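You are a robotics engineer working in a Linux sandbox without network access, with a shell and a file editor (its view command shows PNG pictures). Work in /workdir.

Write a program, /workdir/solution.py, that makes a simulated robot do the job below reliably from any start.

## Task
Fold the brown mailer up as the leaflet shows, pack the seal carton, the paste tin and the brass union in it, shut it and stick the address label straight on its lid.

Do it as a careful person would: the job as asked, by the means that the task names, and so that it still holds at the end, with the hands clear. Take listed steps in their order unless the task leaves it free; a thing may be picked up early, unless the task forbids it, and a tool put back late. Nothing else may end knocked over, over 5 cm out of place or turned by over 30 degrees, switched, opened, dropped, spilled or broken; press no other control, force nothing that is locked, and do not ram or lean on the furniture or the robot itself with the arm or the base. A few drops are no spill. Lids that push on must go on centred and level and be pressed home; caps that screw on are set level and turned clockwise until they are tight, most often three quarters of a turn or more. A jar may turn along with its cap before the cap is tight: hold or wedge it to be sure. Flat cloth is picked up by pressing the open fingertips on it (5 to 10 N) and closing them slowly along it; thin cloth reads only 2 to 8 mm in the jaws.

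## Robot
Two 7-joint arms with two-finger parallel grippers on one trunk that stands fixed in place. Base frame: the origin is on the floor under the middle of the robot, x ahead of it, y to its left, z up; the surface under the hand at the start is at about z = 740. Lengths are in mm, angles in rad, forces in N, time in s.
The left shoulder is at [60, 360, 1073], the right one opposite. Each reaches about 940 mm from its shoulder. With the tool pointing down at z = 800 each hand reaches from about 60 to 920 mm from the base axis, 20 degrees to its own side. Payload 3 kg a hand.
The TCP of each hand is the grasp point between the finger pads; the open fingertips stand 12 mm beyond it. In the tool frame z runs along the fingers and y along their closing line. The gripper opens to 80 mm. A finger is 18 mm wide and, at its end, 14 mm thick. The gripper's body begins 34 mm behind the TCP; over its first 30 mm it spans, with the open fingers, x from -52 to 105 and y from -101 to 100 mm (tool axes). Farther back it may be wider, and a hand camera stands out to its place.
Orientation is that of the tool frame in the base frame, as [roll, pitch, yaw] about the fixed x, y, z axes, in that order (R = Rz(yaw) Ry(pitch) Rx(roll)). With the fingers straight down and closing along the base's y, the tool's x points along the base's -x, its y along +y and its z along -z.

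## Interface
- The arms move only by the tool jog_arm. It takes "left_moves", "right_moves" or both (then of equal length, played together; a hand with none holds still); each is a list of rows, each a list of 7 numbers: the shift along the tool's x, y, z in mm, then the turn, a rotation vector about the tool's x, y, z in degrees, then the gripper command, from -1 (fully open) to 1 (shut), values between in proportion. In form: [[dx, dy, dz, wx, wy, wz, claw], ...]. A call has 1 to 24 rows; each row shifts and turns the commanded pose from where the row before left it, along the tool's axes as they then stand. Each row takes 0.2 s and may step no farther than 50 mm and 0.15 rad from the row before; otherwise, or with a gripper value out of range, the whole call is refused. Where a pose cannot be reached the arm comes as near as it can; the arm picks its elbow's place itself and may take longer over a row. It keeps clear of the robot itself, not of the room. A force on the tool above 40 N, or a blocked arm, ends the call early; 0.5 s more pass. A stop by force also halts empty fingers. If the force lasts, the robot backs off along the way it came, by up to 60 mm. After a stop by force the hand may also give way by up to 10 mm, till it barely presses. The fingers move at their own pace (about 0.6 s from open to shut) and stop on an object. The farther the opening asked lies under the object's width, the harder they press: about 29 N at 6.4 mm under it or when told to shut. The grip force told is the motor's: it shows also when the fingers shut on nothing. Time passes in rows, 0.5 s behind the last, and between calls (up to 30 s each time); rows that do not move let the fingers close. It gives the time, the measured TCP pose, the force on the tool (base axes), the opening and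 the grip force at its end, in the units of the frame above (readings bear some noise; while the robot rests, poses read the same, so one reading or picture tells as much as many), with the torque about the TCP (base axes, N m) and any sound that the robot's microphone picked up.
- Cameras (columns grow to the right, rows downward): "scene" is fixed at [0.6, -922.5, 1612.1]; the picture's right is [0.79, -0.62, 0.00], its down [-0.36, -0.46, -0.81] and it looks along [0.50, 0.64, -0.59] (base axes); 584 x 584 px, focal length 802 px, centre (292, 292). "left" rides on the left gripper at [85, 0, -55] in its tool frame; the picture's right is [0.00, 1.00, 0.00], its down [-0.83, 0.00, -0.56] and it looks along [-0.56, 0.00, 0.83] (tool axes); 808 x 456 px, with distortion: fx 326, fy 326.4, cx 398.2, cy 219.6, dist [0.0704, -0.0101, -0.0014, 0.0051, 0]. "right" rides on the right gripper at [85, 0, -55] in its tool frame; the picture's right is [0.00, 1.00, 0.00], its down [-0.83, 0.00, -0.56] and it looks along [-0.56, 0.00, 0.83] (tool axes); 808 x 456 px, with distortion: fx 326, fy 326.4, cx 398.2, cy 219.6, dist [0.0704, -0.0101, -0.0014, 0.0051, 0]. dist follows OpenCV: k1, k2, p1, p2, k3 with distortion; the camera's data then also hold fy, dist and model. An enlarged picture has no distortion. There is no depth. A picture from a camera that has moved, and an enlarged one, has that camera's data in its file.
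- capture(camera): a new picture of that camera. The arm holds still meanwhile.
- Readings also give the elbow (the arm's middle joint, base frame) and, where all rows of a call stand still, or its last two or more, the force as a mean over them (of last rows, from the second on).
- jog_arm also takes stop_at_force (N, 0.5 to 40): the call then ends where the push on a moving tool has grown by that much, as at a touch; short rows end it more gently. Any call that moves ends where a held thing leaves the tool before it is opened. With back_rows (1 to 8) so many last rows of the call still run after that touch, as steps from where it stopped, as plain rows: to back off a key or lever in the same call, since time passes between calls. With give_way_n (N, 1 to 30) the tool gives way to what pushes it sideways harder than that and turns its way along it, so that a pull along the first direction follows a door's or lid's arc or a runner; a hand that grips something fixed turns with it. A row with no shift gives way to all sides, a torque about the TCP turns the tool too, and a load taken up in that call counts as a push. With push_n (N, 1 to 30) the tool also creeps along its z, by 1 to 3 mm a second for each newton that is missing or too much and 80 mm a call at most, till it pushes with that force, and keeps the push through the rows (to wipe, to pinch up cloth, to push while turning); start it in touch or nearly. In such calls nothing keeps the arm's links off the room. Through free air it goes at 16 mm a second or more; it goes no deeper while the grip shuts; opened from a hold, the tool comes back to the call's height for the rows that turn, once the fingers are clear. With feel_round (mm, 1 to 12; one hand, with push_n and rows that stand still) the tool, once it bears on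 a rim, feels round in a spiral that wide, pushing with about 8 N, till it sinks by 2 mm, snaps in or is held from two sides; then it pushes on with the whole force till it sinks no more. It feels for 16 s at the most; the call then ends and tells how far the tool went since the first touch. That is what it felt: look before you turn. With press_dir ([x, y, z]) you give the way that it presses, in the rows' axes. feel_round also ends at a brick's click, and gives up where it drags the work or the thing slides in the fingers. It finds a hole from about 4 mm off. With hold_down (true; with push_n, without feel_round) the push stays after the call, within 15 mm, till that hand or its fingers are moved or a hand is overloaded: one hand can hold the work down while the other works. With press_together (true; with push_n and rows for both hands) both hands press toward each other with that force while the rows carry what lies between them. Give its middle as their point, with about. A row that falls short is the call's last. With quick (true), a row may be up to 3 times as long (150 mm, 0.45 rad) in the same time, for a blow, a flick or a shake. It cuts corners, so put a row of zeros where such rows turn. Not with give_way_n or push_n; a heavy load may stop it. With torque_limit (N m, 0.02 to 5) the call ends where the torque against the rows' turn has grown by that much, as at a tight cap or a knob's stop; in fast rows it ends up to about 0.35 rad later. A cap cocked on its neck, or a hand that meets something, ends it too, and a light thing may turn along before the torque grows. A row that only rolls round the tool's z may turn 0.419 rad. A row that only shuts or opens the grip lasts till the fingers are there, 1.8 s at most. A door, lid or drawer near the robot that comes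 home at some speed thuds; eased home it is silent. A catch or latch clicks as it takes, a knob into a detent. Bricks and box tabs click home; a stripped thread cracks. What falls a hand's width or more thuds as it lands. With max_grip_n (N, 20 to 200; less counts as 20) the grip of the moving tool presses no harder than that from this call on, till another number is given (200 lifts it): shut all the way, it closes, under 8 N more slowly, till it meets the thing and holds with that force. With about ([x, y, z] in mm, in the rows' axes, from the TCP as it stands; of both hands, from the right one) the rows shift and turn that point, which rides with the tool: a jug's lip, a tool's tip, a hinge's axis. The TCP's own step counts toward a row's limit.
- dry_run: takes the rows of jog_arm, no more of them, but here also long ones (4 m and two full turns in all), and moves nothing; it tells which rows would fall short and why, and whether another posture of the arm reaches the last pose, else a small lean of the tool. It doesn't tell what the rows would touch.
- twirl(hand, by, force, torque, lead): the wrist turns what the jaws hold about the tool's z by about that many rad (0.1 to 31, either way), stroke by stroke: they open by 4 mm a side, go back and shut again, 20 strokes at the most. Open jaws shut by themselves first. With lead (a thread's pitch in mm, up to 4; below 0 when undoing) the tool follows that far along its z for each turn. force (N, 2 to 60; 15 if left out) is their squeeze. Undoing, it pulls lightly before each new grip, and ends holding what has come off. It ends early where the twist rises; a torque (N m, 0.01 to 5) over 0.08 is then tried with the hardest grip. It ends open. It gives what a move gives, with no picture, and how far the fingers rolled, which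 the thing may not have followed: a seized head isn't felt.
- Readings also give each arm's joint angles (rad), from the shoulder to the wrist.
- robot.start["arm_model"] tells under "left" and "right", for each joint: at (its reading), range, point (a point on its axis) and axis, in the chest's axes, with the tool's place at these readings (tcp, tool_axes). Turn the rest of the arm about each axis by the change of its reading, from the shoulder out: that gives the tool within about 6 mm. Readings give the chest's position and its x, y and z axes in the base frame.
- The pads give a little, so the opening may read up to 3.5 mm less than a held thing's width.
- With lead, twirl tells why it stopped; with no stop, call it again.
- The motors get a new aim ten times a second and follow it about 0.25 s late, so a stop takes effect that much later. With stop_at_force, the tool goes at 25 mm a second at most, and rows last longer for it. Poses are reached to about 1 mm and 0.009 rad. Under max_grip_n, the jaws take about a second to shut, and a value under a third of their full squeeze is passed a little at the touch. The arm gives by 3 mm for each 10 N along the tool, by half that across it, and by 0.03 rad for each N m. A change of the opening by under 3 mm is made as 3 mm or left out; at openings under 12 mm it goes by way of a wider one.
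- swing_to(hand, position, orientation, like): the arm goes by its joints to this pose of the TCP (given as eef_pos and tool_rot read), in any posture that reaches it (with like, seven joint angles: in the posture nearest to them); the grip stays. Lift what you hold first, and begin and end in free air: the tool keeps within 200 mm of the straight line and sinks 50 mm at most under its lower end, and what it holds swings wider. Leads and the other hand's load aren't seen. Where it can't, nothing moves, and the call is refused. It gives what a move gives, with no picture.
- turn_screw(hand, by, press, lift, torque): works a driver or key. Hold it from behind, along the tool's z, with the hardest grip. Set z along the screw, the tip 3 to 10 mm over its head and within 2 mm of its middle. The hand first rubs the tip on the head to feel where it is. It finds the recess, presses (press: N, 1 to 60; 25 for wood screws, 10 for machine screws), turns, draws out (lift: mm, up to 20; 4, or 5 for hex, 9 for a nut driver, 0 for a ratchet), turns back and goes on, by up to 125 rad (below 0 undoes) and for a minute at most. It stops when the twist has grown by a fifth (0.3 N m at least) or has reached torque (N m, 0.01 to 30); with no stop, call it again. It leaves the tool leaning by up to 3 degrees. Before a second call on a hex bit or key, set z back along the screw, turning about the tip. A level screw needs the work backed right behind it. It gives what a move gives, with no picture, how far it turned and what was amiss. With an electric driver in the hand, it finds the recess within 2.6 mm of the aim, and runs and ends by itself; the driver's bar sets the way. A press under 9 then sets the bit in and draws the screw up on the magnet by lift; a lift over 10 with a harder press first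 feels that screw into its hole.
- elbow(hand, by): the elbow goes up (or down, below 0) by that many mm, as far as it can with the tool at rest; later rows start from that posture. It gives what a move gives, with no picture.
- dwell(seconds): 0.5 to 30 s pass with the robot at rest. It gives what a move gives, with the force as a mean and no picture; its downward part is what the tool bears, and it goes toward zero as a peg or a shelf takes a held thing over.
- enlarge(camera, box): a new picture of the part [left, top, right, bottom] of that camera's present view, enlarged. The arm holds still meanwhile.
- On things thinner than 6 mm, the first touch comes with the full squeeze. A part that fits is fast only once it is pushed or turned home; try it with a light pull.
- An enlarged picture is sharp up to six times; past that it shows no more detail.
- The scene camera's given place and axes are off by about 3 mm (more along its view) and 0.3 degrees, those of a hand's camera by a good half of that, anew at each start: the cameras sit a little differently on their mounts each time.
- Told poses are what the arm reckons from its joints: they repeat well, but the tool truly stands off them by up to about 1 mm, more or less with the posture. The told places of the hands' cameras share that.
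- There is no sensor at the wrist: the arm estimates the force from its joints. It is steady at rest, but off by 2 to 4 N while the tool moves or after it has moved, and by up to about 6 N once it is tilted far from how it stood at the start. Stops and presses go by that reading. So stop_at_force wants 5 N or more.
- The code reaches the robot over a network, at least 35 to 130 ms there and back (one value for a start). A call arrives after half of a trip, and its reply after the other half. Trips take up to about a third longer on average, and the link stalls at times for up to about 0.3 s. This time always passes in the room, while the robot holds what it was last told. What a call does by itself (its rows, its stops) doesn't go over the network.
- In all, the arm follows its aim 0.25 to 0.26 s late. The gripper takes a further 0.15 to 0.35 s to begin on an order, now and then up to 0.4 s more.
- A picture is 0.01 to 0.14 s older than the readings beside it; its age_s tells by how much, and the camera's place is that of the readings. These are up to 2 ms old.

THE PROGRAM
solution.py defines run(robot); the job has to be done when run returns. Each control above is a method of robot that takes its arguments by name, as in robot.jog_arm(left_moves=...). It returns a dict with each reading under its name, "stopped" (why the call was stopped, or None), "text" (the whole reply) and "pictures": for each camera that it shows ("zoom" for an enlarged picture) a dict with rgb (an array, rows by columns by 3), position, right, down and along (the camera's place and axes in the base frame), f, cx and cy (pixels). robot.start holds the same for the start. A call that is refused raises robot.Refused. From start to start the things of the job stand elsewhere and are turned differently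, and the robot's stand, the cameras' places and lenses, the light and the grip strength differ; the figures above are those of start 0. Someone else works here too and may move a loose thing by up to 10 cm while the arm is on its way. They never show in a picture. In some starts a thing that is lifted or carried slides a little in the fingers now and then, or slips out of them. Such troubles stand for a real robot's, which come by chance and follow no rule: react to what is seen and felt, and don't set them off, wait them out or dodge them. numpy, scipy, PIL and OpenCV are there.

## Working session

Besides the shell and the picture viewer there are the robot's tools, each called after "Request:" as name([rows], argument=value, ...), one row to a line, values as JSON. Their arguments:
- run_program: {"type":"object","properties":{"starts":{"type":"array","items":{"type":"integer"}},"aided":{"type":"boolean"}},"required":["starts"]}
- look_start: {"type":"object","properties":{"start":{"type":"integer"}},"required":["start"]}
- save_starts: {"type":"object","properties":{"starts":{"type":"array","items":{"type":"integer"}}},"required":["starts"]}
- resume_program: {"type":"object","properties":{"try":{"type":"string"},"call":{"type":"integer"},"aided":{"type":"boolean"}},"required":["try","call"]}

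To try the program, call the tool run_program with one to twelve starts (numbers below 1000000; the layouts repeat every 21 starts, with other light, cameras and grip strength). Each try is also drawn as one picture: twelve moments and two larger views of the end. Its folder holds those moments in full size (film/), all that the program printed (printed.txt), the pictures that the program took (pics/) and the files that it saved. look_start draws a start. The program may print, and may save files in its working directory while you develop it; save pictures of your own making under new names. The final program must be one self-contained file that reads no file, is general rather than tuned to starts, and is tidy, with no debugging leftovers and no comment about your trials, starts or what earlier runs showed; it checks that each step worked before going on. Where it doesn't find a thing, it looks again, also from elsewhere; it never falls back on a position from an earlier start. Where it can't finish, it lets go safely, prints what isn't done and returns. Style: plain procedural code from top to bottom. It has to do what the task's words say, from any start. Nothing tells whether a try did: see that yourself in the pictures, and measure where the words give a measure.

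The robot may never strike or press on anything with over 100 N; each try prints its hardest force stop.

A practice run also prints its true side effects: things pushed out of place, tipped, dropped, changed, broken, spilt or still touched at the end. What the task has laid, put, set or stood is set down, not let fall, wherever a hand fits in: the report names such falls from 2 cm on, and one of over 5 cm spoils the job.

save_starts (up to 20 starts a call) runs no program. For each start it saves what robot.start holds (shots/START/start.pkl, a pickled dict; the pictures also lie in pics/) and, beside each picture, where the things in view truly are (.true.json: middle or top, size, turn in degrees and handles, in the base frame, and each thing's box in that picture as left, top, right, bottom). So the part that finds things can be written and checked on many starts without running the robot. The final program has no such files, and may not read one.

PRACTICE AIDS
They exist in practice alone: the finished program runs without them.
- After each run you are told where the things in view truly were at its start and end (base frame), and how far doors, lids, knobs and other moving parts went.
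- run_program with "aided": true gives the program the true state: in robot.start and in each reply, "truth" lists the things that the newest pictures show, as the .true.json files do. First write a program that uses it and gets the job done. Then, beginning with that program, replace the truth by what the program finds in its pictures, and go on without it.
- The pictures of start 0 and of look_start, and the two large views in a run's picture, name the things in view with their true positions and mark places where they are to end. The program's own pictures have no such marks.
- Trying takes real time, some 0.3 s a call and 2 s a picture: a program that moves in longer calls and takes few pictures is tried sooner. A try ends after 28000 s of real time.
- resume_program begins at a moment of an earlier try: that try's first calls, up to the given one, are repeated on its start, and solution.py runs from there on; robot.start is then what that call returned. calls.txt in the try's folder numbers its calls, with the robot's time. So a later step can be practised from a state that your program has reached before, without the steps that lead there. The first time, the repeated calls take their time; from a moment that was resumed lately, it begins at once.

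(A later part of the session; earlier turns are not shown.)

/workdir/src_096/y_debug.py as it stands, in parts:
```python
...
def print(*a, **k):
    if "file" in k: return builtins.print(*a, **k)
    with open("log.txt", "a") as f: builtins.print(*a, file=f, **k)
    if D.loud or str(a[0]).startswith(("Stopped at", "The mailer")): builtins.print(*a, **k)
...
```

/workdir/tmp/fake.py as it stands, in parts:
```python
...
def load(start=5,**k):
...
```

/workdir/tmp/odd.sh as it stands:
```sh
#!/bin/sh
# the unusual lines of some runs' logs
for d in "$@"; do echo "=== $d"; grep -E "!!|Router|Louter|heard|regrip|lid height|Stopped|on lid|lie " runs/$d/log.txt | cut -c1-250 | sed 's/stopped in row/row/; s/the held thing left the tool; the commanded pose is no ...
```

Request:
run_program(starts=[2028,2031,2034,2023,2033,2029], aided=true)

```text
start 2028: the program ran to its end; ended at 1634 s after 1015 calls; force stops 0; side effects: none; picture: runs/096_start2028/film.png
truly, at the start (base frame, mm): brown mailer middle [631.0, -132.0, 741.0], turned 96.0 degrees; seal carton middle [495.0, 158.0, 748.0], turned 77.0 degrees; brown mailer inside top [627.0, -133.0, 743.0], turned 96.0 degrees; paste tin middle [661.0, 274.0, 748.0], turned -25.0 degrees; brass union middle [754.0, 260.0, 748.0], turned -170.0 degrees; address label middle [735.0, -439.0, 815.0], turned -68.0 degrees; brown mailer right inner wall middle [612.0, 53.0, 741.0], turned to 0.0 degrees (shut 90.0, open 0.0); brown mailer right wall top middle [615.0, 22.0, 741.0], turned to 0.0 degrees (shut 90.0, open 0.0); brown mailer left back ear middle [562.0, -253.0, 741.0], turned to 0.0 degrees (shut 90.0, open 0.0); brown mailer left wall top middle [647.0, -286.0, 741.0],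 turned to 0.0 degrees (shut 90.0, open 0.0); brown mailer left inner wall middle [650.0, -318.0, 741.0], turned to 0.0 degrees (shut 90.0, open 0.0); brown mailer left lid wing middle [479.0, -252.0, 741.0], turned to 0.0 degrees (shut 90.0, open 0.0); brown mailer left outer wall middle [644.0, -254.0, 741.0], turned to -0.0 degrees (shut 90.0, open 0.0); brown mailer right outer wall middle [619.0, -10.0, 741.0], turned to -0.0 degrees (shut 90.0, open 0.0); brown mailer right back ear middle [539.0, -28.0, 741.0], turned to 0.0 degrees (shut 90.0, open 0.0); brown mailer back wall middle [549.0, -141.0, 741.0], turned to -0.0 degrees (shut 90.0, open 0.0)
truly, at the end (base frame, mm): address label middle [556.0, 157.0, 799.0], turned -85.0 degrees; brown mailer right wall top middle [568.0, 68.0, 800.0], turned to 86.8 degrees (shut 90.0, open 0.0); brown mailer left wall top middle [553.0, 248.0, 800.0], turned to 85.9 degrees (shut 90.0, open 0.0); brown mailer right outer wall middle [568.0, 65.0, 771.0], turned to 89.5 degrees (shut 90.0, open 0.0); brown mailer left outer wall middle [552.0, 251.0, 771.0], turned to 89.6 degrees (shut 90.0, open 0.0); brown mailer right lid wing middle [568.0, 78.0, 776.0], turned to 94.9 degrees (shut 90.0, open 0.0); brown mailer left lid wing middle [554.0, 239.0, 776.0], turned to 92.9 degrees (shut 90.0, open 0.0); brown mailer right inner wall middle [568.0, 72.0, 771.0], turned to 92.5 degrees (shut 90.0, open 0.0); brown mailer left inner wall middle [553.0, 244.0, 771.0], turned to 94.2 degrees (shut 90.0, open 0.0); brown mailer lid middle [561.0, 158.0, 797.0], turned to 91.5 degrees (shut 90.0, open 0.0); brown mailer back wall middle [613.0, 162.0, 771.0], turned to 91.0 degrees (shut 90.0, open 0.0); brown mailer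 front wall middle [507.0, 153.0, 770.0], turned to 89.4 degrees (shut 90.0, open 0.0); brown mailer tuck flap middle [510.0, 154.0, 769.0], turned to 88.0 degrees (shut 90.0, open 0.0)
truly, parts that move: brown mailer right inner wall turns from 90 (shut) to 0 (open) degrees: 0 at the start, -0.4 to 119.4 on the way, 92.5 at the end; brown mailer right wall top turns from 90 (shut) to 0 (open) degrees: 0 at the start, -0.3 to 99 on the way, 86.8 at the end; brown mailer left back ear turns from 90 (shut) to 0 (open) degrees: 0 at the start, -20.1 to 157.2 on the way, 89.5 at the end; brown mailer left wall top turns from 90 (shut) to 0 (open) degrees: 0 at the start, 0 to 99.4 on the way, 85.9 at the end; brown mailer left inner wall turns from 90 (shut) to 0 (open) degrees: 0 at the start, 0 to 119.9 on the way, 94.2 at the end; brown mailer left lid wing turns from 90 (shut) to 0 (open) degrees: 0 at the start, 0 to 159.6 on the way, 92.9 at the end; brown mailer left outer wall turns from 90 (shut) to 0 (open) degrees: -0 at the start, -0 to 90.5 on the way, 89.6 at the end; brown mailer right outer wall turns from 90 (shut) to 0 (open) degrees: -0 at the start, -0.8 to 90.6 on the way, 89.5 at the end
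The mailer is folded, packed, shut and labelled.

start 2031: the program ran to its end; ended at 1317 s after 835 calls; force stops 0; side effects: none; picture: runs/096_start2031/film.png
truly, at the start (base frame, mm): brown mailer middle [652.0, -99.0, 741.0], turned -1.0 degrees; seal carton middle [858.0, 159.0, 748.0], turned 73.0 degrees; brown mailer inside top [652.0, -95.0, 743.0], turned -1.0 degrees; paste tin middle [509.0, 237.0, 748.0], turned 138.0 degrees; brass union middle [712.0, 218.0, 748.0], turned 166.0 degrees; address label middle [592.0, -377.0, 815.0], turned -62.0 degrees; brown mailer left front ear middle [537.0, -177.0, 741.0], turned to -0.0 degrees (shut 90.0, open 0.0); brown mailer left wall top middle [497.0, -95.0, 741.0], turned to 0.0 degrees (shut 90.0, open 0.0); brown mailer left inner wall middle [465.0, -94.0, 741.0], turned to 0.0 degrees (shut 90.0, open 0.0); brown mailer left outer wall middle [529.0, -96.0, 741.0], turned to -0.0 degrees (shut 90.0, open 0.0); brown mailer front wall middle [650.0, -181.0, 741.0], turned to 0.0 degrees (shut 90.0, open 0.0); brown mailer left back ear middle [541.0, -15.0, 741.0], turned to 0.0 degrees (shut 90.0, open 0.0); label feeder middle [632.0, -355.0, 777.0], turned -62.0 degrees; brown mailer left lid wing middle [553.0, 68.0, 741.0], turned to 0.0 degrees (shut 90.0, open 0.0); brown mailer tuck flap middle [658.0, 142.0, 741.0], turned to -0.0 degrees (shut 90.0, open 0.0); brown mailer back wall middle [654.0, -16.0, 741.0], turned to -0.0 degrees (shut 90.0, open 0.0)
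truly, at the end (base frame, mm): address label middle [571.0, 161.0, 799.0], turned -85.0 degrees; brown mailer right wall top middle [582.0, 72.0, 799.0], turned to 92.0 degrees (shut 90.0, open 0.0); brown mailer left wall top middle [568.0, 252.0, 799.0], turned to 91.8 degrees (shut 90.0, open 0.0); brown mailer right outer wall middle [582.0, 69.0, 771.0], turned to 89.5 degrees (shut 90.0, open 0.0); brown mailer right lid wing middle [582.0, 82.0, 776.0], turned to 94.3 degrees (shut 90.0, open 0.0); brown mailer left outer wall middle [567.0, 256.0, 771.0], turned to 89.5 degrees (shut 90.0, open 0.0); brown mailer left lid wing middle [569.0, 243.0, 776.0], turned to 93.3 degrees (shut 90.0, open 0.0); brown mailer right inner wall middle [582.0, 76.0, 771.0], turned to 87.3 degrees (shut 90.0, open 0.0); brown mailer left inner wall middle [568.0, 249.0, 771.0], turned to 87.5 degrees (shut 90.0, open 0.0); brown mailer lid middle [575.0, 162.0, 797.0], turned to 91.5 degrees (shut 90.0, open 0.0); brown mailer back wall middle [628.0, 167.0, 771.0], turned to 91.0 degrees (shut 90.0, open 0.0); brown mailer front wall middle [521.0, 158.0, 770.0], turned to 89.4 degrees (shut 90.0, open 0.0); brown mailer tuck flap middle [524.0, 158.0, 769.0], turned to 88.0 degrees (shut 90.0, open 0.0); label feeder middle [632.0, -355.0, 777.0], turned -62.0 degrees
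truly, parts that move: brown mailer left front ear turns from 90 (shut) to 0 (open) degrees: -0 at the start, -0 to 158.6 on the way, 89.5 at the end; brown mailer left wall top turns from 90 (shut) to 0 (open) degrees: 0 at the start, 0 to 99.3 on the way, 91.8 at the end; brown mailer left inner wall turns from 90 (shut) to 0 (open) degrees: 0 at the start, 0 to 107.6 on the way, 87.5 at the end; brown mailer left outer wall turns from 90 (shut) to 0 (open) degrees: -0 at the start, -0 to 90.5 on the way, 89.5 at the end; brown mailer front wall turns from 90 (shut) to 0 (open) degrees: 0 at the start, 0 to 116.9 on the way, 89.4 at the end; brown mailer left back ear turns from 90 (shut) to 0 (open) degrees: 0 at the start, -18.6 to 158.4 on the way, 89.5 at the end; brown mailer left lid wing turns from 90 (shut) to 0 (open) degrees: 0 at the start, 0 to 160.7 on the way, 93.3 at the end; brown mailer tuck flap turns from 90 (shut) to 0 (open) degrees: -0 at the start, -0 to 114.8 on the way, 88 at the end
The mailer is folded, packed, shut and labelled.

start 2034: the program ran to its end; ended at 1408 s after 869 calls; force stops 0; side effects: none; picture: runs/096_start2034/film.png
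truly, at the start (base frame, mm): brown mailer middle [580.0, -98.0, 741.0], turned -85.0 degrees; seal carton middle [827.0, 259.0, 748.0], turned 171.0 degrees; brown mailer inside top [584.0, -97.0, 743.0], turned -85.0 degrees; paste tin middle [876.0, 86.0, 748.0], turned -126.0 degrees; brass union middle [797.0, 135.0, 748.0], turned -3.0 degrees; address label middle [776.0, -385.0, 815.0], turned -104.0 degrees; brown mailer right front ear middle [510.0, -218.0, 741.0], turned to -0.0 degrees (shut 90.0, open 0.0); brown mailer front wall middle [498.0, -105.0, 741.0], turned to 0.0 degrees (shut 90.0, open 0.0); brown mailer right outer wall middle [591.0, -220.0, 741.0], turned to -0.0 degrees (shut 90.0, open 0.0); brown mailer right wall top middle [594.0, -252.0, 741.0], turned to 0.0 degrees (shut 90.0, open 0.0); brown mailer right inner wall middle [597.0, -283.0, 741.0], turned to 0.0 degrees (shut 90.0, open 0.0); brown mailer left inner wall middle [562.0, 88.0, 741.0], turned to 0.0 degrees (shut 90.0, open 0.0); brown mailer right back ear middle [671.0, -203.0, 741.0], turned to 0.0 degrees (shut 90.0, open 0.0); brown mailer left front ear middle [489.0, 8.0, 741.0], turned to -0.0 degrees (shut 90.0, open 0.0); brown mailer back wall middle [662.0, -90.0, 741.0], turned to -0.0 degrees (shut 90.0, open 0.0); brown mailer left wall top middle [565.0, 57.0, 741.0], turned to 0.0 degrees (shut 90.0, open 0.0)
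truly, at the end (base frame, mm): address label middle [566.0, 158.0, 799.0], turned -85.0 degrees; brown mailer right wall top middle [571.0, 68.0, 800.0], turned to 86.4 degrees (shut 90.0, open 0.0); brown mailer left wall top middle [558.0, 248.0, 800.0], turned to 86.4 degrees (shut 90.0, open 0.0); brown mailer right outer wall middle [572.0, 65.0, 771.0], turned to 89.5 degrees (shut 90.0, open 0.0); brown mailer right lid wing middle [572.0, 79.0, 776.0], turned to 95.5 degrees (shut 90.0, open 0.0); brown mailer left outer wall middle [557.0, 251.0, 771.0], turned to 89.6 degrees (shut 90.0, open 0.0); brown mailer right inner wall middle [571.0, 72.0, 771.0], turned to 93.2 degrees (shut 90.0, open 0.0); brown mailer left lid wing middle [559.0, 238.0, 776.0], turned to 94.7 degrees (shut 90.0, open 0.0); brown mailer left inner wall middle [558.0, 245.0, 771.0], turned to 93.8 degrees (shut 90.0, open 0.0); brown mailer lid middle [565.0, 158.0, 797.0], turned to 91.5 degrees (shut 90.0, open 0.0); brown mailer back wall middle [617.0, 162.0, 771.0], turned to 91.0 degrees (shut 90.0, open 0.0); brown mailer tuck flap middle [514.0, 154.0, 769.0], turned to 88.0 degrees (shut 90.0, open 0.0); brown mailer front wall middle [511.0, 154.0, 770.0], turned to 89.4 degrees (shut 90.0, open 0.0)
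truly, parts that move: brown mailer right front ear turns from 90 (shut) to 0 (open) degrees: -0 at the start, -0 to 157.6 on the way, 89.5 at the end; brown mailer front wall turns from 90 (shut) to 0 (open) degrees: 0 at the start, 0 to 115.5 on the way, 89.4 at the end; brown mailer right outer wall turns from 90 (shut) to 0 (open) degrees: -0 at the start, -1.1 to 90.5 on the way, 89.5 at the end; brown mailer right wall top turns from 90 (shut) to 0 (open) degrees: 0 at the start, -0.2 to 98.9 on the way, 86.4 at the end; brown mailer right inner wall turns from 90 (shut) to 0 (open) degrees: 0 at the start, 0 to 119.3 on the way, 93.2 at the end; brown mailer left inner wall turns from 90 (shut) to 0 (open) degrees: 0 at the start, 0 to 119.6 on the way, 93.8 at the end; brown mailer right back ear turns from 90 (shut) to 0 (open) degrees: 0 at the start, -20.6 to 159.5 on the way, 89.5 at the end; brown mailer left front ear turns from 90 (shut) to 0 (open) degrees: -0 at the start, -0 to 161.7 on the way, 89.5 at the end
The mailer is folded, packed, shut and labelled.

start 2023: the program ran to its end; ended at 1281 s after 814 calls; force stops 0; side effects: none; picture: runs/096_start2023/film.png
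truly, at the start (base frame, mm): brown mailer middle [628.0, 177.0, 741.0], turned -86.0 degrees; seal carton middle [867.0, 460.0, 748.0], turned -19.0 degrees; brown mailer inside top [632.0, 177.0, 743.0], turned -86.0 degrees; paste tin middle [779.0, 384.0, 748.0], turned -100.0 degrees; brass union middle [673.0, 456.0, 748.0], turned -19.0 degrees; address label middle [736.0, -248.0, 815.0], turned -106.0 degrees; brown mailer left front ear middle [539.0, 283.0, 741.0], turned to -0.0 degrees (shut 90.0, open 0.0); brown mailer left inner wall middle [614.0, 363.0, 741.0], turned to 0.0 degrees (shut 90.0, open 0.0); brown mailer left wall top middle [616.0, 331.0, 741.0], turned to 0.0 degrees (shut 90.0, open 0.0); brown mailer right inner wall middle [643.0, -9.0, 741.0], turned to 0.0 degrees (shut 90.0, open 0.0); brown mailer right front ear middle [556.0, 57.0, 741.0], turned to -0.0 degrees (shut 90.0, open 0.0); brown mailer right wall top middle [641.0, 22.0, 741.0], turned to 0.0 degrees (shut 90.0, open 0.0); brown mailer left outer wall middle [619.0, 299.0, 741.0], turned to -0.0 degrees (shut 90.0, open 0.0); brown mailer right outer wall middle [638.0, 55.0, 741.0], turned to -0.0 degrees (shut 90.0, open 0.0); brown mailer right back ear middle [718.0, 70.0, 741.0], turned to 0.0 degrees (shut 90.0, open 0.0); brown mailer front wall middle [546.0, 170.0, 741.0], turned to 0.0 degrees (shut 90.0, open 0.0)
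truly, at the end (base frame, mm): address label middle [555.0, 161.0, 799.0], turned -85.0 degrees; brown mailer right wall top middle [567.0, 72.0, 799.0], turned to 91.0 degrees (shut 90.0, open 0.0); brown mailer left wall top middle [550.0, 252.0, 800.0], turned to 88.7 degrees (shut 90.0, open 0.0); brown mailer right outer wall middle [567.0, 69.0, 771.0], turned to 89.5 degrees (shut 90.0, open 0.0); brown mailer right lid wing middle [567.0, 81.0, 776.0], turned to 93.5 degrees (shut 90.0, open 0.0); brown mailer left outer wall middle [550.0, 255.0, 771.0], turned to 89.5 degrees (shut 90.0, open 0.0); brown mailer right inner wall middle [567.0, 76.0, 771.0], turned to 88.3 degrees (shut 90.0, open 0.0); brown mailer left lid wing middle [552.0, 242.0, 776.0], turned to 93.7 degrees (shut 90.0, open 0.0); brown mailer left inner wall middle [551.0, 248.0, 771.0], turned to 90.6 degrees (shut 90.0, open 0.0); brown mailer lid middle [559.0, 162.0, 797.0], turned to 91.5 degrees (shut 90.0, open 0.0); brown mailer back wall middle [611.0, 167.0, 771.0], turned to 91.0 degrees (shut 90.0, open 0.0); brown mailer front wall middle [505.0, 157.0, 770.0], turned to 89.4 degrees (shut 90.0, open 0.0); brown mailer tuck flap middle [508.0, 157.0, 769.0], turned to 88.0 degrees (shut 90.0, open 0.0); label feeder middle [781.0, -261.0, 777.0], turned -106.0 degrees
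truly, parts that move: brown mailer left front ear turns from 90 (shut) to 0 (open) degrees: -0 at the start, -0 to 158 on the way, 89.5 at the end; brown mailer left inner wall turns from 90 (shut) to 0 (open) degrees: 0 at the start, 0 to 119 on the way, 90.6 at the end; brown mailer left wall top turns from 90 (shut) to 0 (open) degrees: 0 at the start, -0.1 to 99.1 on the way, 88.7 at the end; brown mailer right inner wall turns from 90 (shut) to 0 (open) degrees: 0 at the start, -0.5 to 110.7 on the way, 88.3 at the end; brown mailer right front ear turns from 90 (shut) to 0 (open) degrees: -0 at the start, -0 to 162 on the way, 89.5 at the end; brown mailer right wall top turns from 90 (shut) to 0 (open) degrees: 0 at the start, -0.4 to 99 on the way, 91 at the end; brown mailer left outer wall turns from 90 (shut) to 0 (open) degrees: -0 at the start, -0 to 90.5 on the way, 89.5 at the end; brown mailer right outer wall turns from 90 (shut) to 0 (open) degrees: -0 at the start, -0.8 to 90.5 on the way, 89.5 at the end
The mailer is folded, packed, shut and labelled.

start 2033: the program ran to its end; ended at 1286 s after 837 calls; force stops 0; side effects: none; picture: runs/096_start2033/film.png
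truly, at the start (base frame, mm): brown mailer middle [591.0, 129.0, 741.0], turned -108.0 degrees; seal carton middle [753.0, 340.0, 748.0], turned 112.0 degrees; brown mailer inside top [595.0, 128.0, 743.0], turned -108.0 degrees; paste tin middle [834.0, 309.0, 748.0], turned -58.0 degrees; brass union middle [673.0, 473.0, 748.0], turned 173.0 degrees; address label middle [809.0, -101.0, 815.0], turned -84.0 degrees; brown mailer right lid wing middle [715.0, -19.0, 741.0], turned to 0.0 degrees (shut 90.0, open 0.0); brown mailer right back ear middle [633.0, -4.0, 741.0], turned to 0.0 degrees (shut 90.0, open 0.0); label feeder middle [855.0, -95.0, 777.0], turned -84.0 degrees; brown mailer right inner wall middle [533.0, -48.0, 741.0], turned to 0.0 degrees (shut 90.0, open 0.0); brown mailer right wall top middle [543.0, -18.0, 741.0], turned to 0.0 degrees (shut 90.0, open 0.0); brown mailer right outer wall middle [553.0, 13.0, 741.0], turned to -0.0 degrees (shut 90.0, open 0.0); brown mailer left front ear middle [548.0, 262.0, 741.0], turned to -0.0 degrees (shut 90.0, open 0.0); brown mailer lid middle [746.0, 79.0, 741.0], turned to -0.0 degrees (shut 90.0, open 0.0); brown mailer back wall middle [669.0, 104.0, 741.0], turned to -0.0 degrees (shut 90.0, open 0.0); brown mailer tuck flap middle [820.0, 55.0, 741.0], turned to -0.0 degrees (shut 90.0, open 0.0)
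truly, at the end (base frame, mm): address label middle [544.0, 165.0, 798.0], turned -86.0 degrees; brown mailer right wall top middle [561.0, 74.0, 800.0], turned to 89.3 degrees (shut 90.0, open 0.0); brown mailer left wall top middle [547.0, 254.0, 799.0], turned to 90.7 degrees (shut 90.0, open 0.0); brown mailer right outer wall middle [561.0, 71.0, 771.0], turned to 89.5 degrees (shut 90.0, open 0.0); brown mailer right lid wing middle [561.0, 84.0, 776.0], turned to 93.4 degrees (shut 90.0, open 0.0); brown mailer left outer wall middle [546.0, 257.0, 771.0], turned to 89.5 degrees (shut 90.0, open 0.0); brown mailer right inner wall middle [561.0, 78.0, 771.0], turned to 90.0 degrees (shut 90.0, open 0.0); brown mailer left lid wing middle [548.0, 245.0, 776.0], turned to 92.2 degrees (shut 90.0, open 0.0); brown mailer left inner wall middle [547.0, 250.0, 771.0], turned to 88.6 degrees (shut 90.0, open 0.0); brown mailer lid middle [554.0, 164.0, 797.0], turned to 91.5 degrees (shut 90.0, open 0.0); brown mailer back wall middle [607.0, 168.0, 771.0], turned to 91.0 degrees (shut 90.0, open 0.0); brown mailer front wall middle [500.0, 160.0, 770.0], turned to 89.4 degrees (shut 90.0, open 0.0); brown mailer tuck flap middle [503.0, 160.0, 769.0], turned to 88.0 degrees (shut 90.0, open 0.0); label feeder middle [855.0, -96.0, 777.0], turned -84.0 degrees
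truly, parts that move: brown mailer right lid wing turns from 90 (shut) to 0 (open) degrees: 0 at the start, 0 to 158.8 on the way, 93.4 at the end; brown mailer right back ear turns from 90 (shut) to 0 (open) degrees: 0 at the start, -18.8 to 153.9 on the way, 89.5 at the end; brown mailer right inner wall turns from 90 (shut) to 0 (open) degrees: 0 at the start, -0.6 to 119.2 on the way, 90 at the end; brown mailer right wall top turns from 90 (shut) to 0 (open) degrees: 0 at the start, -0.5 to 98.7 on the way, 89.3 at the end; brown mailer right outer wall turns from 90 (shut) to 0 (open) degrees: -0 at the start, -0.7 to 90.6 on the way, 89.5 at the end; brown mailer left front ear turns from 90 (shut) to 0 (open) degrees: -0 at the start, -0 to 159.6 on the way, 89.5 at the end; brown mailer lid turns from 90 (shut) to 0 (open) degrees: -0 at the start, -1.5 to 91.5 on the way, 91.5 at the end; brown mailer back wall turns from 90 (shut) to 0 (open) degrees: -0 at the start, -0 to 144.4 on the way, 91 at the end
The mailer is folded, packed, shut and labelled.

start 2029: the program ran to its end; ended at 1423 s after 920 calls; force stops 0; side effects: none; picture: runs/096_start2029/film.png
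truly, at the start (base frame, mm): brown mailer middle [652.0, 29.0, 741.0], turned 91.0 degrees; seal carton middle [810.0, 275.0, 748.0], turned -60.0 degrees; brown mailer inside top [648.0, 29.0, 743.0], turned 91.0 degrees; paste tin middle [509.0, 318.0, 748.0], turned 117.0 degrees; brass union middle [890.0, 224.0, 748.0], turned -159.0 degrees; address label middle [566.0, -267.0, 815.0], turned -85.0 degrees; label feeder middle [612.0, -263.0, 777.0], turned -85.0 degrees; brown mailer left back ear middle [573.0, -86.0, 741.0], turned to 0.0 degrees (shut 90.0, open 0.0); brown mailer left wall top middle [655.0, -126.0, 741.0], turned to 0.0 degrees (shut 90.0, open 0.0); brown mailer left outer wall middle [654.0, -94.0, 741.0], turned to -0.0 degrees (shut 90.0, open 0.0); brown mailer left inner wall middle [655.0, -158.0, 741.0], turned to 0.0 degrees (shut 90.0, open 0.0); brown mailer left lid wing middle [490.0, -77.0, 741.0], turned to 0.0 degrees (shut 90.0, open 0.0); brown mailer left front ear middle [735.0, -83.0, 741.0], turned to -0.0 degrees (shut 90.0, open 0.0); brown mailer back wall middle [569.0, 28.0, 741.0], turned to -0.0 degrees (shut 90.0, open 0.0); brown mailer lid middle [488.0, 26.0, 741.0], turned to -0.0 degrees (shut 90.0, open 0.0); brown mailer right inner wall middle [649.0, 216.0, 741.0], turned to 0.0 degrees (shut 90.0, open 0.0)
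truly, at the end (base frame, mm): address label middle [550.0, 207.0, 799.0], turned -87.0 degrees; brown mailer left wall top middle [549.0, 298.0, 800.0], turned to 89.9 degrees (shut 90.0, open 0.0); brown mailer right wall top middle [556.0, 117.0, 800.0], turned to 89.4 degrees (shut 90.0, open 0.0); brown mailer left outer wall middle [549.0, 301.0, 771.0], turned to 89.5 degrees (shut 90.0, open 0.0); brown mailer left lid wing middle [550.0, 288.0, 776.0], turned to 95.0 degrees (shut 90.0, open 0.0); brown mailer right outer wall middle [556.0, 114.0, 771.0], turned to 89.5 degrees (shut 90.0, open 0.0); brown mailer left inner wall middle [549.0, 294.0, 771.0], turned to 89.3 degrees (shut 90.0, open 0.0); brown mailer right lid wing middle [556.0, 128.0, 776.0], turned to 95.8 degrees (shut 90.0, open 0.0); brown mailer right inner wall middle [556.0, 121.0, 771.0], turned to 89.9 degrees (shut 90.0, open 0.0); brown mailer lid middle [553.0, 207.0, 797.0], turned to 91.5 degrees (shut 90.0, open 0.0); brown mailer back wall middle [605.0, 209.0, 771.0], turned to 91.0 degrees (shut 90.0, open 0.0); brown mailer tuck flap middle [502.0, 205.0, 769.0], turned to 88.0 degrees (shut 90.0, open 0.0); brown mailer front wall middle [499.0, 205.0, 770.0], turned to 89.4 degrees (shut 90.0, open 0.0); label feeder middle [612.0, -263.0, 777.0], turned -85.0 degrees
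truly, parts that move: brown mailer left back ear turns from 90 (shut) to 0 (open) degrees: 0 at the start, -25.8 to 158.2 on the way, 89.5 at the end; brown mailer left wall top turns from 90 (shut) to 0 (open) degrees: 0 at the start, -0.1 to 99.1 on the way, 89.9 at the end; brown mailer left outer wall turns from 90 (shut) to 0 (open) degrees: -0 at the start, -0 to 90.5 on the way, 89.5 at the end; brown mailer left inner wall turns from 90 (shut) to 0 (open) degrees: 0 at the start, 0 to 119.3 on the way, 89.3 at the end; brown mailer left lid wing turns from 90 (shut) to 0 (open) degrees: 0 at the start, 0 to 162.5 on the way, 95 at the end; brown mailer left front ear turns from 90 (shut) to 0 (open) degrees: -0 at the start, -0 to 164 on the way, 89.5 at the end; brown mailer back wall turns from 90 (shut) to 0 (open) degrees: -0 at the start, -0 to 147 on the way, 91 at the end; brown mailer lid turns from 90 (shut) to 0 (open) degrees: -0 at the start, -2.8 to 91.5 on the way, 91.5 at the end
The mailer is folded, packed, shut and labelled.
```

```bash
cd /workdir; rm -rf src_096; cp -r src src_096; sh tmp/odd.sh 096_start2028 096_start2031 096_start2034 096_start2023 096_start2033 096_start2029 | cut -c1-200 | grep -v "heard" | head -90
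```

```text
=== 096_start2028
  mailer t=925 [565. 150. -90.] err [ 0.1 -0.6  0.1] 0.94 Router=91/90 Rtop=90/88 Rinner=90/92 f=90/90 b=90/88 lid=-0/1
  mailer t=1026 [564. 150. -89.] err [-0.4 -0.8  0.5] 0.93 Louter=91/90 Ltop=89/87 Linner=89/93 f=92/90 b=90/89 lid=1/1
  !! right t=1414 row 1 (right hand): LEFT [-2.7  0.3  2.3] [] [ 1.2  0.8 -0.3  1.8  0.1  0.2 -0.7]
  lid height t=1467 58.68
  lie t=1525 [-1.7 26.2  0.1] 0.85 [-0.8  2.3 24.9] -0.15
  on lid t=1570 [ 0.  -2.3  0.3] 0.87 [-0.  -2.8 59. ] 0.0
  on lid t=1632 [ 0.2 -2.3  1. ] 0.86 [ 0.3 -2.9 59. ] 0.0
=== 096_start2031
  mailer t=698 [569. 153. -90.] err [ 2.2  0.5 -0.1] 0.95 Router=88/90 Rtop=91/93 Rinner=97/86 f=91/90 b=89/88 lid=-0/1
  mailer t=789 [572. 153. -90.] err [ 3.2 -0.2 -0.3] 0.95 Louter=91/90 Ltop=90/93 Linner=90/87 f=90/90 b=90/89 lid=-0/1
  !! right t=1112 row 2 (right hand): LEFT [-1.8  0.6  2. ] [] [ 1.1  0.8 -0.2  1.7  0.1  0.3 -0.8]
  lid height t=1162 58.77
  lie t=1215 [-0.1 23.8  0.2] 0.83 [-0.9  3.  23.4] 0.32
  on lid t=1259 [ 1.1 -3.   0.8] 0.87 [ 1.8 -5.3 59. ] 0.0
  on lid t=1316 [ 1.4 -3.1  0.5] 0.87 [ 1.9 -5.3 59. ] 1.0
=== 096_start2034
  mailer t=733 [566. 151. -90.] err [ 3.1 -0.1  0.2] 0.92 Router=91/90 Rtop=94/87 Rinner=90/93 f=91/90 b=89/88 lid=-0/1
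  !! left t=791 row 4 (left hand): LEFT [ 0.6 -0.1  3.4] [] [ 0.3  0.5 -0.   2.3 -0.3  0.4  0.5]
  mailer t=836 [571. 150. -90.] err [3.5 0.5 0.4] 0.94 Louter=90/90 Ltop=90/87 Linner=90/93 f=90/90 b=90/89 lid=0/1
  lid height t=1250 58.88
  lie t=1303 [ 2.9 20.7 -3. ] 0.77 [ 0.3  2.2 20.3] 1.83
  on lid t=1346 [-0.7  1.1  1.1] 0.81 [ 0.4 -1.3 59. ] 1.0
  on lid t=1406 [-0.9  1.3  0.6] 0.82 [ 0.4 -0.3 59. ] 1.0
=== 096_start2023
  mailer t=666 [565. 152. -90.] err [ 0.7 -0.5  0.5] 0.95 Router=93/90 Rtop=99/92 Rinner=90/87 f=90/90 b=90/88 lid=-0/1
  mailer t=762 [566. 152. -89.] err [-0.1 -0.   0.5] 0.96 Louter=93/90 Ltop=90/90 Linner=90/90 f=92/90 b=90/89 lid=1/1
  lid height t=1127 58.67
  lie t=1178 [-2.5 25.  -0.6] 0.88 [-2.3  1.  24.2] 0.51
  on lid t=1221 [ 0.1 -1.1  0.4] 0.84 [ 0.6 -2.5 59. ] 1.0
  on lid t=1279 [-0.1 -1.1 -0.2] 0.83 [ 0.4 -2.3 59. ] 0.0
=== 096_start2033
  mailer t=676 [564. 153. -89.] err [-2.2 -0.5 -0.3] 0.93 Router=96/90 Rtop=99/90 Rinner=91/89 f=90/90 b=90/88 lid=5/1
  mailer t=773 [561. 154. -89.] err [-2.5  0.3 -0. ] 0.95 Louter=98/90 Ltop=79/91 Linner=75/88 f=92/90 b=92/89 lid=4/1
  lid height t=1133 58.57
  lie t=1183 [-1.1 23.7  0.4] 0.84 [ 0.2  1.9 22.5] 0.03
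  on lid t=1228 [-2.1 -4.1 -1. ] 0.84 [-1.2 -4.1 59. ] -1.0
  on lid t=1285 [-1.7 -4.1 -0.5] 0.83 [-0.1 -4.8 58. ] -1.0
=== 096_start2029
  mailer t=811 [564. 200. -91.] err [-0.  -2.6 -1. ] 0.93 Router=92/90 Rtop=90/90 Rinner=90/89 f=91/90 b=90/88 lid=0/1
  !! left t=862 row 2 (left hand): LEFT [ 0.1 -0.3  2.8] [] [ 0.3  0.4 -0.1  2.3  0.5  0.4 -0.3]
  !! left t=866 row 4 (left hand): LEFT [0.9 1.5 3.2] [] [ 0.4  0.5 -0.2  2.3 -0.1  0.4  0.3]
  mailer t=904 [564. 199. -91.] err [-1.1 -1.9 -0.3] 0.92 Louter=93/90 Ltop=90/91 Linner=91/88 f=92/90 b=90/89 lid=2/1
  lid height t=1266 58.97
  lie t=1320 [-1.  23.3  1. ] 0.9 [-2.5  0.9 23.1] -0.08
  on lid t=1364 [-1.6 -0.2 -1.3] 0.85 [-1.9 -0.8 59. ] 1.0
  on lid t=1421 [-0.7 -0.7 -1.4] 0.83 [-1. -1. 59.] 1.0
```

View /workdir/runs/096_start2033/film.png

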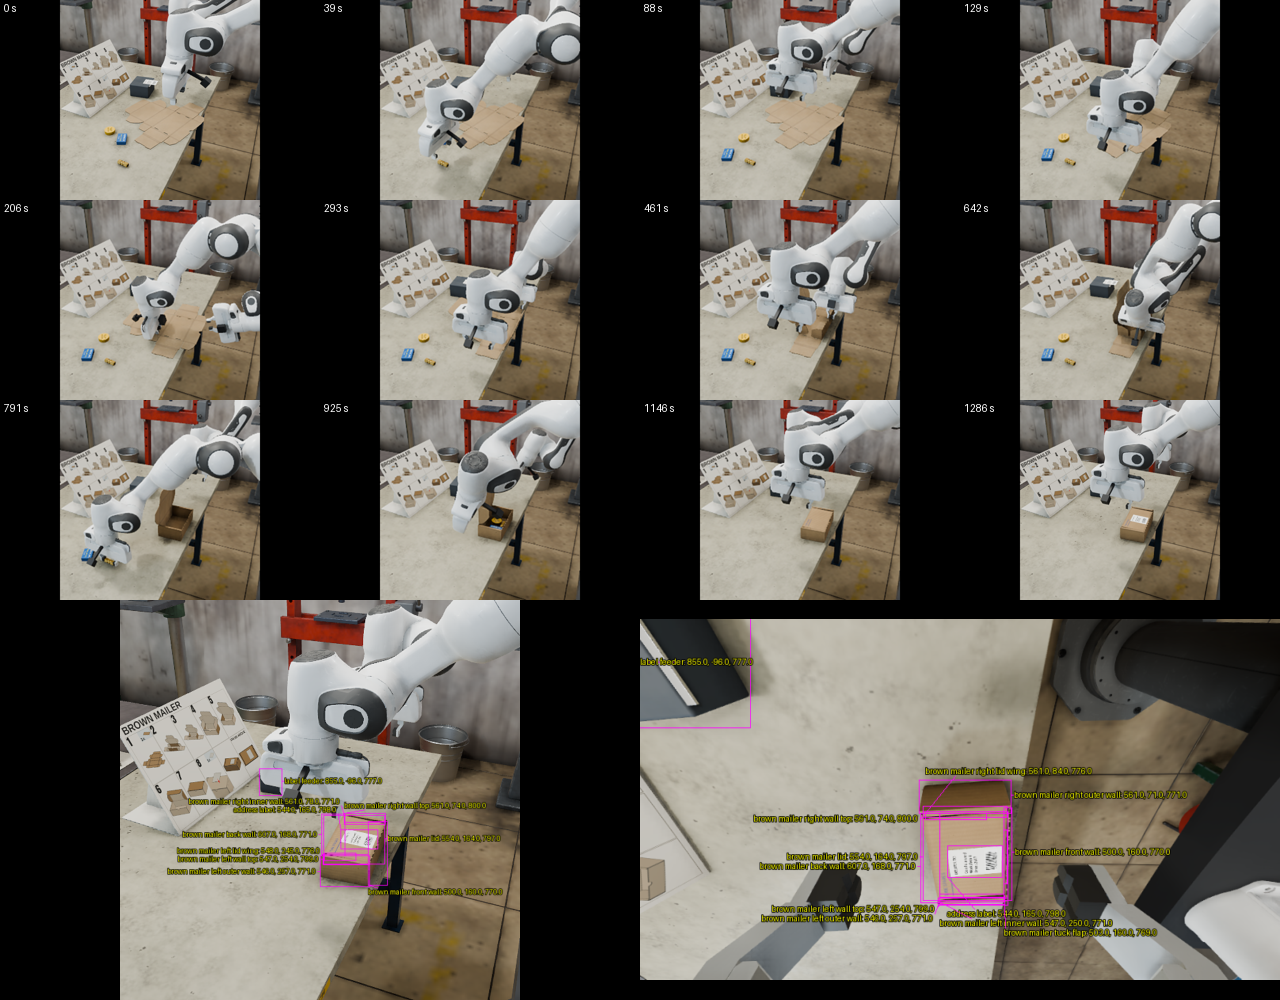

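```bash
cd /workdir; python3 - <<'E'
import pickle,glob,numpy as np
for r in sorted(glob.glob('runs/0[89]*/cp_smooth_label.pkl')):
    st,T,_,_=pickle.load(open(r,'rb'))
    l,m,b=T['address label'],T['brown mailer lid'],T['brown mailer']
    a=np.radians(b['yaw']);R=np.array([[np.cos(a),-np.sin(a)],[np.sin(a),np.cos(a)]])
    print(r[5:20],(R.T@(np.array(l['centre'][:2])-m['centre'][:2])).round(1),l['yaw']-b['yaw'],l['centre'][2],l['tilt'],l.get('size'),m.get('size'),np.round(st['stuck'],1))
E
cat src/f_fold.py
```

```text
080_start12/cp_ [ 1.8 -1.3] -1.0 801.0 0 [54.0, 74.0, 0.0] None [ 0.7  0.6 -0.4]
080_start17/cp_ [-0. -2.] 0.0 799.0 3 [54.0, 74.0, 0.0] None [ 0.7 -1.1 -0.9]
080_start7/cp_s [-0.3 -3. ] -1.0 799.0 3 [54.0, 74.0, 0.0] None [-0.5  0.7 -1.4]
083_start1/cp_s [-1.3 -4.9] 0.0 799.0 3 [54.0, 74.0, 0.0] None [-2.4 -2.8  1.1]
083_start13/cp_ [ 0.9 -1.1] 0.0 799.0 3 [54.0, 74.0, 0.0] None [0.3 1.2 0.7]
083_start2/cp_s [-1.3 -3.9] 0.0 799.0 3 [54.0, 74.0, 0.0] None [-2.1 -1.9  0.5]
083_start4/cp_s [-1.1 -4. ] 1.0 799.0 3 [54.0, 74.0, 0.0] None [-2.1 -3.1 -1.5]
083_start6/cp_s [ 1.8 -2.2] 0.0 799.0 3 [54.0, 74.0, 0.0] None [ 0.8 -0.5 -0.4]
087_start10/cp_ [-0.2 -3. ] 0.0 799.0 3 [54.0, 74.0, 0.0] None [-0.8 -0.8 -0.7]
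087_start11/cp_ [ 1.8 -3.1] 0.0 799.0 3 [54.0, 74.0, 0.0] None [ 1.  -0.6 -0.3]
087_start3/cp_s [ 1.9 -1.2] 0.0 799.0 3 [54.0, 74.0, 0.0] None [1.6 1.8 0.3]
087_start5/cp_s [-1. -5.] 1.0 799.0 3 [54.0, 74.0, 0.0] None [-2.3 -2.8  0.3]
087_start8/cp_s [ 1.7 -3.2] -1.0 799.0 3 [54.0, 74.0, 0.0] None [ 1.4 -0.2 -0. ]
087_start9/cp_s [0.1 1. ] 0.0 799.0 3 [54.0, 74.0, 0.0] None [-0.3  1.8 -0.6]
096_start2023/c [ 0.6 -4.1] 0.0 799.0 3 [54.0, 74.0, 0.0] None [-0.1 -1.  -0.2]
096_start2028/c [ 0.6 -5.1] 0.0 799.0 3 [54.0, 74.0, 0.0] None [ 0.2 -2.3  1. ]
096_start2029/c [-0.1 -3. ] 1.0 799.0 3 [54.0, 74.0, 0.0] None [-0.7 -0.7 -1.4]
096_start2031/c [ 0.7 -4.1] 1.0 799.0 3 [54.0, 74.0, 0.0] None [ 1.4 -3.1  0.5]
096_start2033/c [-1.9 -9.9] -1.0 798.0 3 [54.0, 74.0, 0.0] None [-1.7 -4.1 -0.5]
096_start2034/c [0.1 1. ] 1.0 799.0 3 [54.0, 74.0, 0.0] None [-0.9  1.3  0.6]


# ---------------------------------------------------------------- folding

FRONT_CREASE, BACK_CREASE = (0, -HALF, 1.5), (0, HALF, 1.5)
CARD = 0.8, 6.0                         # what the jaws read with one thickness of card between them


def fold_front():
    """Take the overhanging front wall by its faces, start the back crease with it, then stand it up."""
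    def held(angle, gap=0.0):
        return swung((at(62, -HALF, 54.5), tool((1, 0)), gap), FRONT_CREASE, X, 90 - angle)

    present = max(S.folds.get("front", 0), 0)
    fork = (held(present)[0] + 3 * held(present)[1][:, 2], held(max(present, 20))[1], 30)
    aside(1, tool((1, 0)), 30)
    aside(-1, tool((0, 1)), 14)
    touch(-1, tips((-66, 74, 8), tool((0, 1), (-14, 12)), 14), 12, hold=True)
    report("held")
    move(1, (at(110, -115, 110),), (at(62, -135, 60), held(55)[1]), drawn_back(fork, 40))
    move(1, fork, step=10)
    move(1, held(max(present, 20), 14), step=6, still=1)
    bite(1, *CARD)
    report("fork")
    move(1, *[held(a) for a in np.linspace(max(present, 20), 20, 6)])
    move(1, *[swung(held(20), BACK_CREASE, X, -a) for a in range(5, 56, 5)])
    wait(3)
    report("base up")
    move(1, *[swung(held(20), BACK_CREASE, X, -a) for a in range(50, 24, -5)])
    back_off(-1, 110)
    aside(-1)
    move(1, *[swung(held(20), BACK_CREASE, X, -a) for a in range(20, -1, -5)])
    report("base down")
    move(1, *[held(a) for a in range(27, 119, 7)])
    wait(5)
    report("front up")
    move(1, *[held(a) for a in range(112, 69, -7)])
    jaws(1, 40)
    back_off(1, 90)
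    aside(1)
    report("front rest")


def fold_back():
    """Push the lid over toward the front till the back wall is folded far enough to stand by itself."""
    def behind(radius, angle, gap=OPEN, lean=10):
        y, z = np.array([HALF, 1.5]) + radius * unit(angle) + 1.5 * unit(angle - 90)
        return tips((-20, y, z), tool((-1, 0), (0, lean)), gap, (0, -1), THICK)

    fetch_mailer(min(S.edge + 72, 532))
    aside(-1)
    touch(1, tips((180, 0, 14), tool((1, 0), (20, 0)), 70), 14, hold=True)
    start = behind(222, 10, NARROW, -3)
    travel(-1, (start[0] + 130 * Z, *start[1:]))
    move(-1, start)
    report("behind")
    move(-1, *[behind(205, a, NARROW, -3) for a in (14, 20, 26, 32, 40)], step=12)
    report("40")
    move(-1, *[behind(200, a, NARROW, 0) for a in (48, 56, 64, 72, 80)], step=15)
    over = [(197, 90), (195, 100), (195, 110), (195, 120), (195, 128), (190, 135), (150, 138), (100, 139), (52, 139)]
    move(-1, *[behind(r, a, gap) for (r, a), gap in zip(over, (20, 35, 50, 65) + (OPEN,) * 5)], step=15)
    report("139")
    move(-1, behind(47, 152), step=2)
    wait(10)
    report("overfold")
    move(-1, behind(52, 139), step=4)
    move(-1, *[behind(*o) for o in over[::-1]], behind(195, 80), behind(200, 70), step=15)
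    back_off(-1, 70)
    move(-1, (at(-200, 100, 270),))
    aside(-1)
    back_off(1, 100)
    report("back rest")


def wall_hold(s, gap=0.0, lean=25):
    """The pose in which a hand holds the upright front wall, leaning away from the other hand."""
    return at(s * (27 + lean), -HALF, 42 + lean / 8), tool((s, 0), (s * lean, 0)), gap


def take_front_wall(s, lean=25):
    """Grip the front wall, stand it upright and hold the mailer down by it."""
    grip = swung(wall_hold(s, 64, lean), FRONT_CREASE, X, 90 - np.clip(S.folds["front"], 79, 90))
    grip = swung(grip, BACK_CREASE, X, -S.folds["bottom"] * (S.folds["bottom"] > 10))
    aside(-s)
    aside(s, grip[1], 64)
    high = drawn_back(grip, 70)[0] - 25 * S.axes[:, 1]
    rise(s, high[2] - S.table)
    move(s, (high,), (drawn_back(grip, 30)[0] - 12 * S.axes[:, 1],))
    move(s, grip, step=12)
    bite(s, *CARD)
    move(s, wall_hold(s, 0, lean), step=4)
    move(s, (S.aim[s][0] - 2 * Z,), step=1.5)
    report("wall taken")


def leave_front_wall(s):
    jaws(s, 40)
    move(s, (drawn_back(S.aim[s], 70)[0] - 12 * S.axes[:, 1],), step=20)
    aside(s)


def fetch_mailer(x=WORK[0]):
    """Slide the mailer by its front wall to the working place, unless it lies there or its lid is in the way."""
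    for _ in range(4):
        there = np.linalg.norm(S.origin[:2] - (x, S.work[1])) < 16 and abs(wrap(heading(S.axes[:, 0]) + 90)) < 5
        if there or S.folds["lid"] > 18:
            return
        try:
            take_front_wall(1, 0)
            place_mailer(x, S.work[1], -90)
            move(1, (S.aim[1][0] + 4 * Z,), (wall_hold(1, 0, 0)[0] + 2 * Z, wall_hold(1, 0, 0)[1]), step=6)
            move(1, wall_hold(1, 0, 0), step=1.5)
            leave_front_wall(1)
        except Stopped:
            free_hands()
        inspect({name: S.folds[name] for name in ("bottom", "front", "back", "lid")})
    raise Failed("the mailer could not be brought to the working place")


def around(hinge, radius, angle):
    """Where the middle of a fingertip stands when it pushes a flap to this angle: outward, and off its wall."""
    normal = unit(angle - 90)
    return np.array([hinge, 0]) + radius * unit(angle) + normal * (1.5 + np.abs(normal) @ [THICK / 2, WIDE / 2])


def fold_front_ear(s):
    def pushing(angle):
        x, off = around(90, 33, angle)
        return tips((s * x, off - HALF, 31), tool((0, -1)), OPEN, (-s, 0), THICK / 2)

    aside(s, tool((0, -1)), OPEN)
    move(s, drawn_back(pushing(-25), 70), pushing(-25))
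    move(s, *[pushing(a) for a in range(-10, 161, 10)], step=8)
    wait(8)
    report("front ear")
    move(s, *[pushing(a) for a in range(150, 59, -15)], step=10)
    back_off(s, 70)
    report("front ear rest")


def fold_back_ear(s):
    """The wing above the ear bars the way round, so the ear is first pulled forward from the side."""
    def pulling(x, off):
        return tips((s * x, HALF - off, 14), tool((s, 0), (s * 30, 0)), OPEN, (0, 1))

    def pushing(angle):
        x, off = around(90, 33, angle)
        wall = np.interp(angle, [90, 160], [86, 66])
        y, z = np.array([HALF, 1.5]) + 24 * unit(180 - wall) * [-1, 1] + off * unit(90 + wall)
        return tips((s * x, y, z), tool((0, -1), (0, -25)), OPEN, (-s, 0), THICK / 2)

    aside(s, pulling(0, 0)[1], OPEN)
    move(s, drawn_back(pulling(170, -24), 70), pulling(170, -24))
    move(s, pulling(124, -24), pulling(124, 10), pulling(120, 25), pulling(113, 37), step=10)
    wait(3)
    report("pulled")
    move(s, pulling(124, 20), pulling(170, 15), step=15)
    back_off(s, 80)
    aside(s, pushing(0)[1], OPEN)
    outside = (pushing(35)[0] + s * 35 * S.axes[:, 0], *pushing(35)[1:])
    move(s, drawn_back(outside, 60), outside)
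    report("pull rest")
    move(s, *[pushing(a) for a in range(40, 161, 10)], step=8)
    wait(8)
    report("back ear")
    move(s, *[pushing(a) for a in range(150, 59, -15)], step=10)
    back_off(s, 80)
    report("back ear rest")


def fold_ears(s):
    fetch_mailer()
    take_front_wall(-s)
    if S.folds.get(HAND[s] + " front ear", 0) < 70:
        fold_front_ear(s)
    if S.folds.get(HAND[s] + " back ear", 0) < 70:
        fold_back_ear(s)
    aside(s)
    leave_front_wall(-s)


def on_flap(outer, over, along):
    """A point on the outer face of the inner side wall, with the outer wall at one angle and the inner wall
    turned over from it by another."""
    return (np.array([93.3, 1.5]) + 57.9 * unit(outer) + 6.9 * unit(outer + min(over, 90))
            + along * unit(outer + over) + 1.5 * unit(outer + over - 90))


def side_pose(s, point, gap, lean, finger, depth=0.0, y=-6):
    return tips((s * point[0], y, point[1]), tool((0, -1), (s * lean, 0)), gap, (s * finger, 0), depth)


def raise_side(s):
    """Tip the blank by the held front wall, get a finger under the side flap and fold it up."""
    aside(s, side_pose(s, (0, 0), OPEN, 30, 1)[1], OPEN)
    hold = S.aim[-s][0]
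    move(-s, (hold + S.axes @ [0, 4, 34],), step=6)
    report("tipped")
    move(s, side_pose(s, (250, 70), OPEN, 30, 1, y=-28), side_pose(s, (240, 12), OPEN, 30, 1, y=-28))
    move(s, side_pose(s, (203, 11), OPEN, 30, 1, y=-28), step=15)
    move(-s, (hold + 7 * Z,), step=6)
    move(-s, (hold,), step=1.5)
    report("under")
    up = ((20, 0, OPEN, 30), (32, 6, OPEN, 30), (45, 14, 60, 30), (58, 24, 40, 25), (70, 36, 35, 20))
    way = [side_pose(s, on_flap(a, b, 42), gap, lean, 1) for a, b, gap, lean in up]
    move(s, *way, step=10)
    report("side up")
    move(s, *way[::-1][:4], side_pose(s, (245, 55), OPEN, 30, 1), step=15)
    back_off(s, 80)
    report("side rest")


def stand_back_wall(s):
    """Push the lid forward at its top, till the back wall stands upright again."""
    def behind(y, z):
        return tips((s * 55, y, z), tool((0, -1), (s * 18, 0)), OPEN, (-s, 0), THICK / 2)

    aside(s, behind(0, 0)[1], OPEN)
    move(s, (at(s * 280, -20, 250),), behind(150, 236), behind(152, 182))
    move(s, behind(100, 188), behind(47, 192), step=10)
    report("erect")
    move(s, behind(75, 192), step=10)
    move(s, behind(75, 240), (at(s * 280, -20, 250),))


def straddling(s, over, lean, outside=95.5):
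    """The pose with the inner finger on the inner side wall, while the outer one keeps the outer wall upright."""
    point = on_flap(90, over, 37)
    return side_pose(s, point, (outside - point[0]) / unit(lean)[0], lean, -1)


def bend_side(s):
    """Push the raised side flap upright with the back of the inner finger, and bend it over the ears."""
    def inner(point, gap=55):
        return side_pose(s, point, gap, 22, -1, THICK)

    aside(s, inner((0, 0))[1], 20)
    move(s, inner((230, 110), 20), inner((230, 70), 20))
    move(s, inner((230, 40), 20), step=15)
    move(s, inner(on_flap(30, 0, 57) - [0, 14], 20),
         *[inner(on_flap(a, b, 57) - [0, 14]) for a, b in ((45, 5), (60, 8), (75, 10), (88, 12))],
         *[inner(on_flap(90, b, 46)) for b in (30, 50, 65)], step=10)
    report("over")


def gather_side(s):
    """Push a side flap that is bent over already, but has sprung back, upright again."""
    p, R, gap = side_pose(s, (102, 31), 74, 35, 1)
    aside(s, R, gap)
    move(s, (p + S.axes @ [s * 110, 0, 55],), (p + S.axes @ [s * 100, 0, 0],), step=30)
    move(s, (p,), step=8)
    report("gathered")


def close_side(s):
    """Straddle the side flap and roll it over the ears. Rocking the shut jaws lifts its tabs over the bottom
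    and then drives them down into their slots."""
    def squeezing(lean):
        return (*side_pose(s, (95, 24), 16, lean, 1)[:2], 0)

    clicks = S.clicks + 2
    for stage in ((78, 25, 102), (90, 25, 97), (100, 22), (110, 19), (120, 16), (135, 9), (150, 0)):
        move(s, straddling(s, *stage), step=6, still=1)
    report("150")
    move(s, side_pose(s, (96, 24), 26, -8, 1), step=6, still=2)
    move(s, squeezing(-8), step=6, still=4)
    for _ in range(3):
        move(s, *map(squeezing, (-4, 0, 4)), still=2)
        move(s, *map(squeezing, (0, -4, -8, -11)), still=2)
        log("rocked", opening(s))
        if S.clicks >= clicks:
            break
    if opening(s) > 15:
        raise Stopped("the tabs did not reach their slots")
    jaws(s, 30)
    back_off(s, 70)
    top = tips((s * 88, -6, 70), tool((0, -1)), NARROW, (s, 0), THICK / 2)
    move(s, drawn_back(top, 25), still=3)
    move(s, top, step=8)
    press(s, 10)
    press(s, 23)
    for push in (3, 2, 2):
        if S.clicks < clicks:
            move(s, (S.aim[s][0] - push * Z,), step=1, still=3)
            log("pushed", force(s))
    back_off(s, 35)
    move(s, (at(s * 150, -6, 130),))
    report("side done")


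def fold_side(s):
    fetch_mailer()
    bent = S.folds.get(HAND[s] + " outer", 0) > 42
    take_front_wall(-s, 32 if s > 0 else 25)
    if not bent:
        raise_side(s)
    if S.folds["back"] < 86:
        stand_back_wall(s)
    (gather_side if bent else bend_side)(s)
    close_side(s)
    aside(s)
    leave_front_wall(-s)
```

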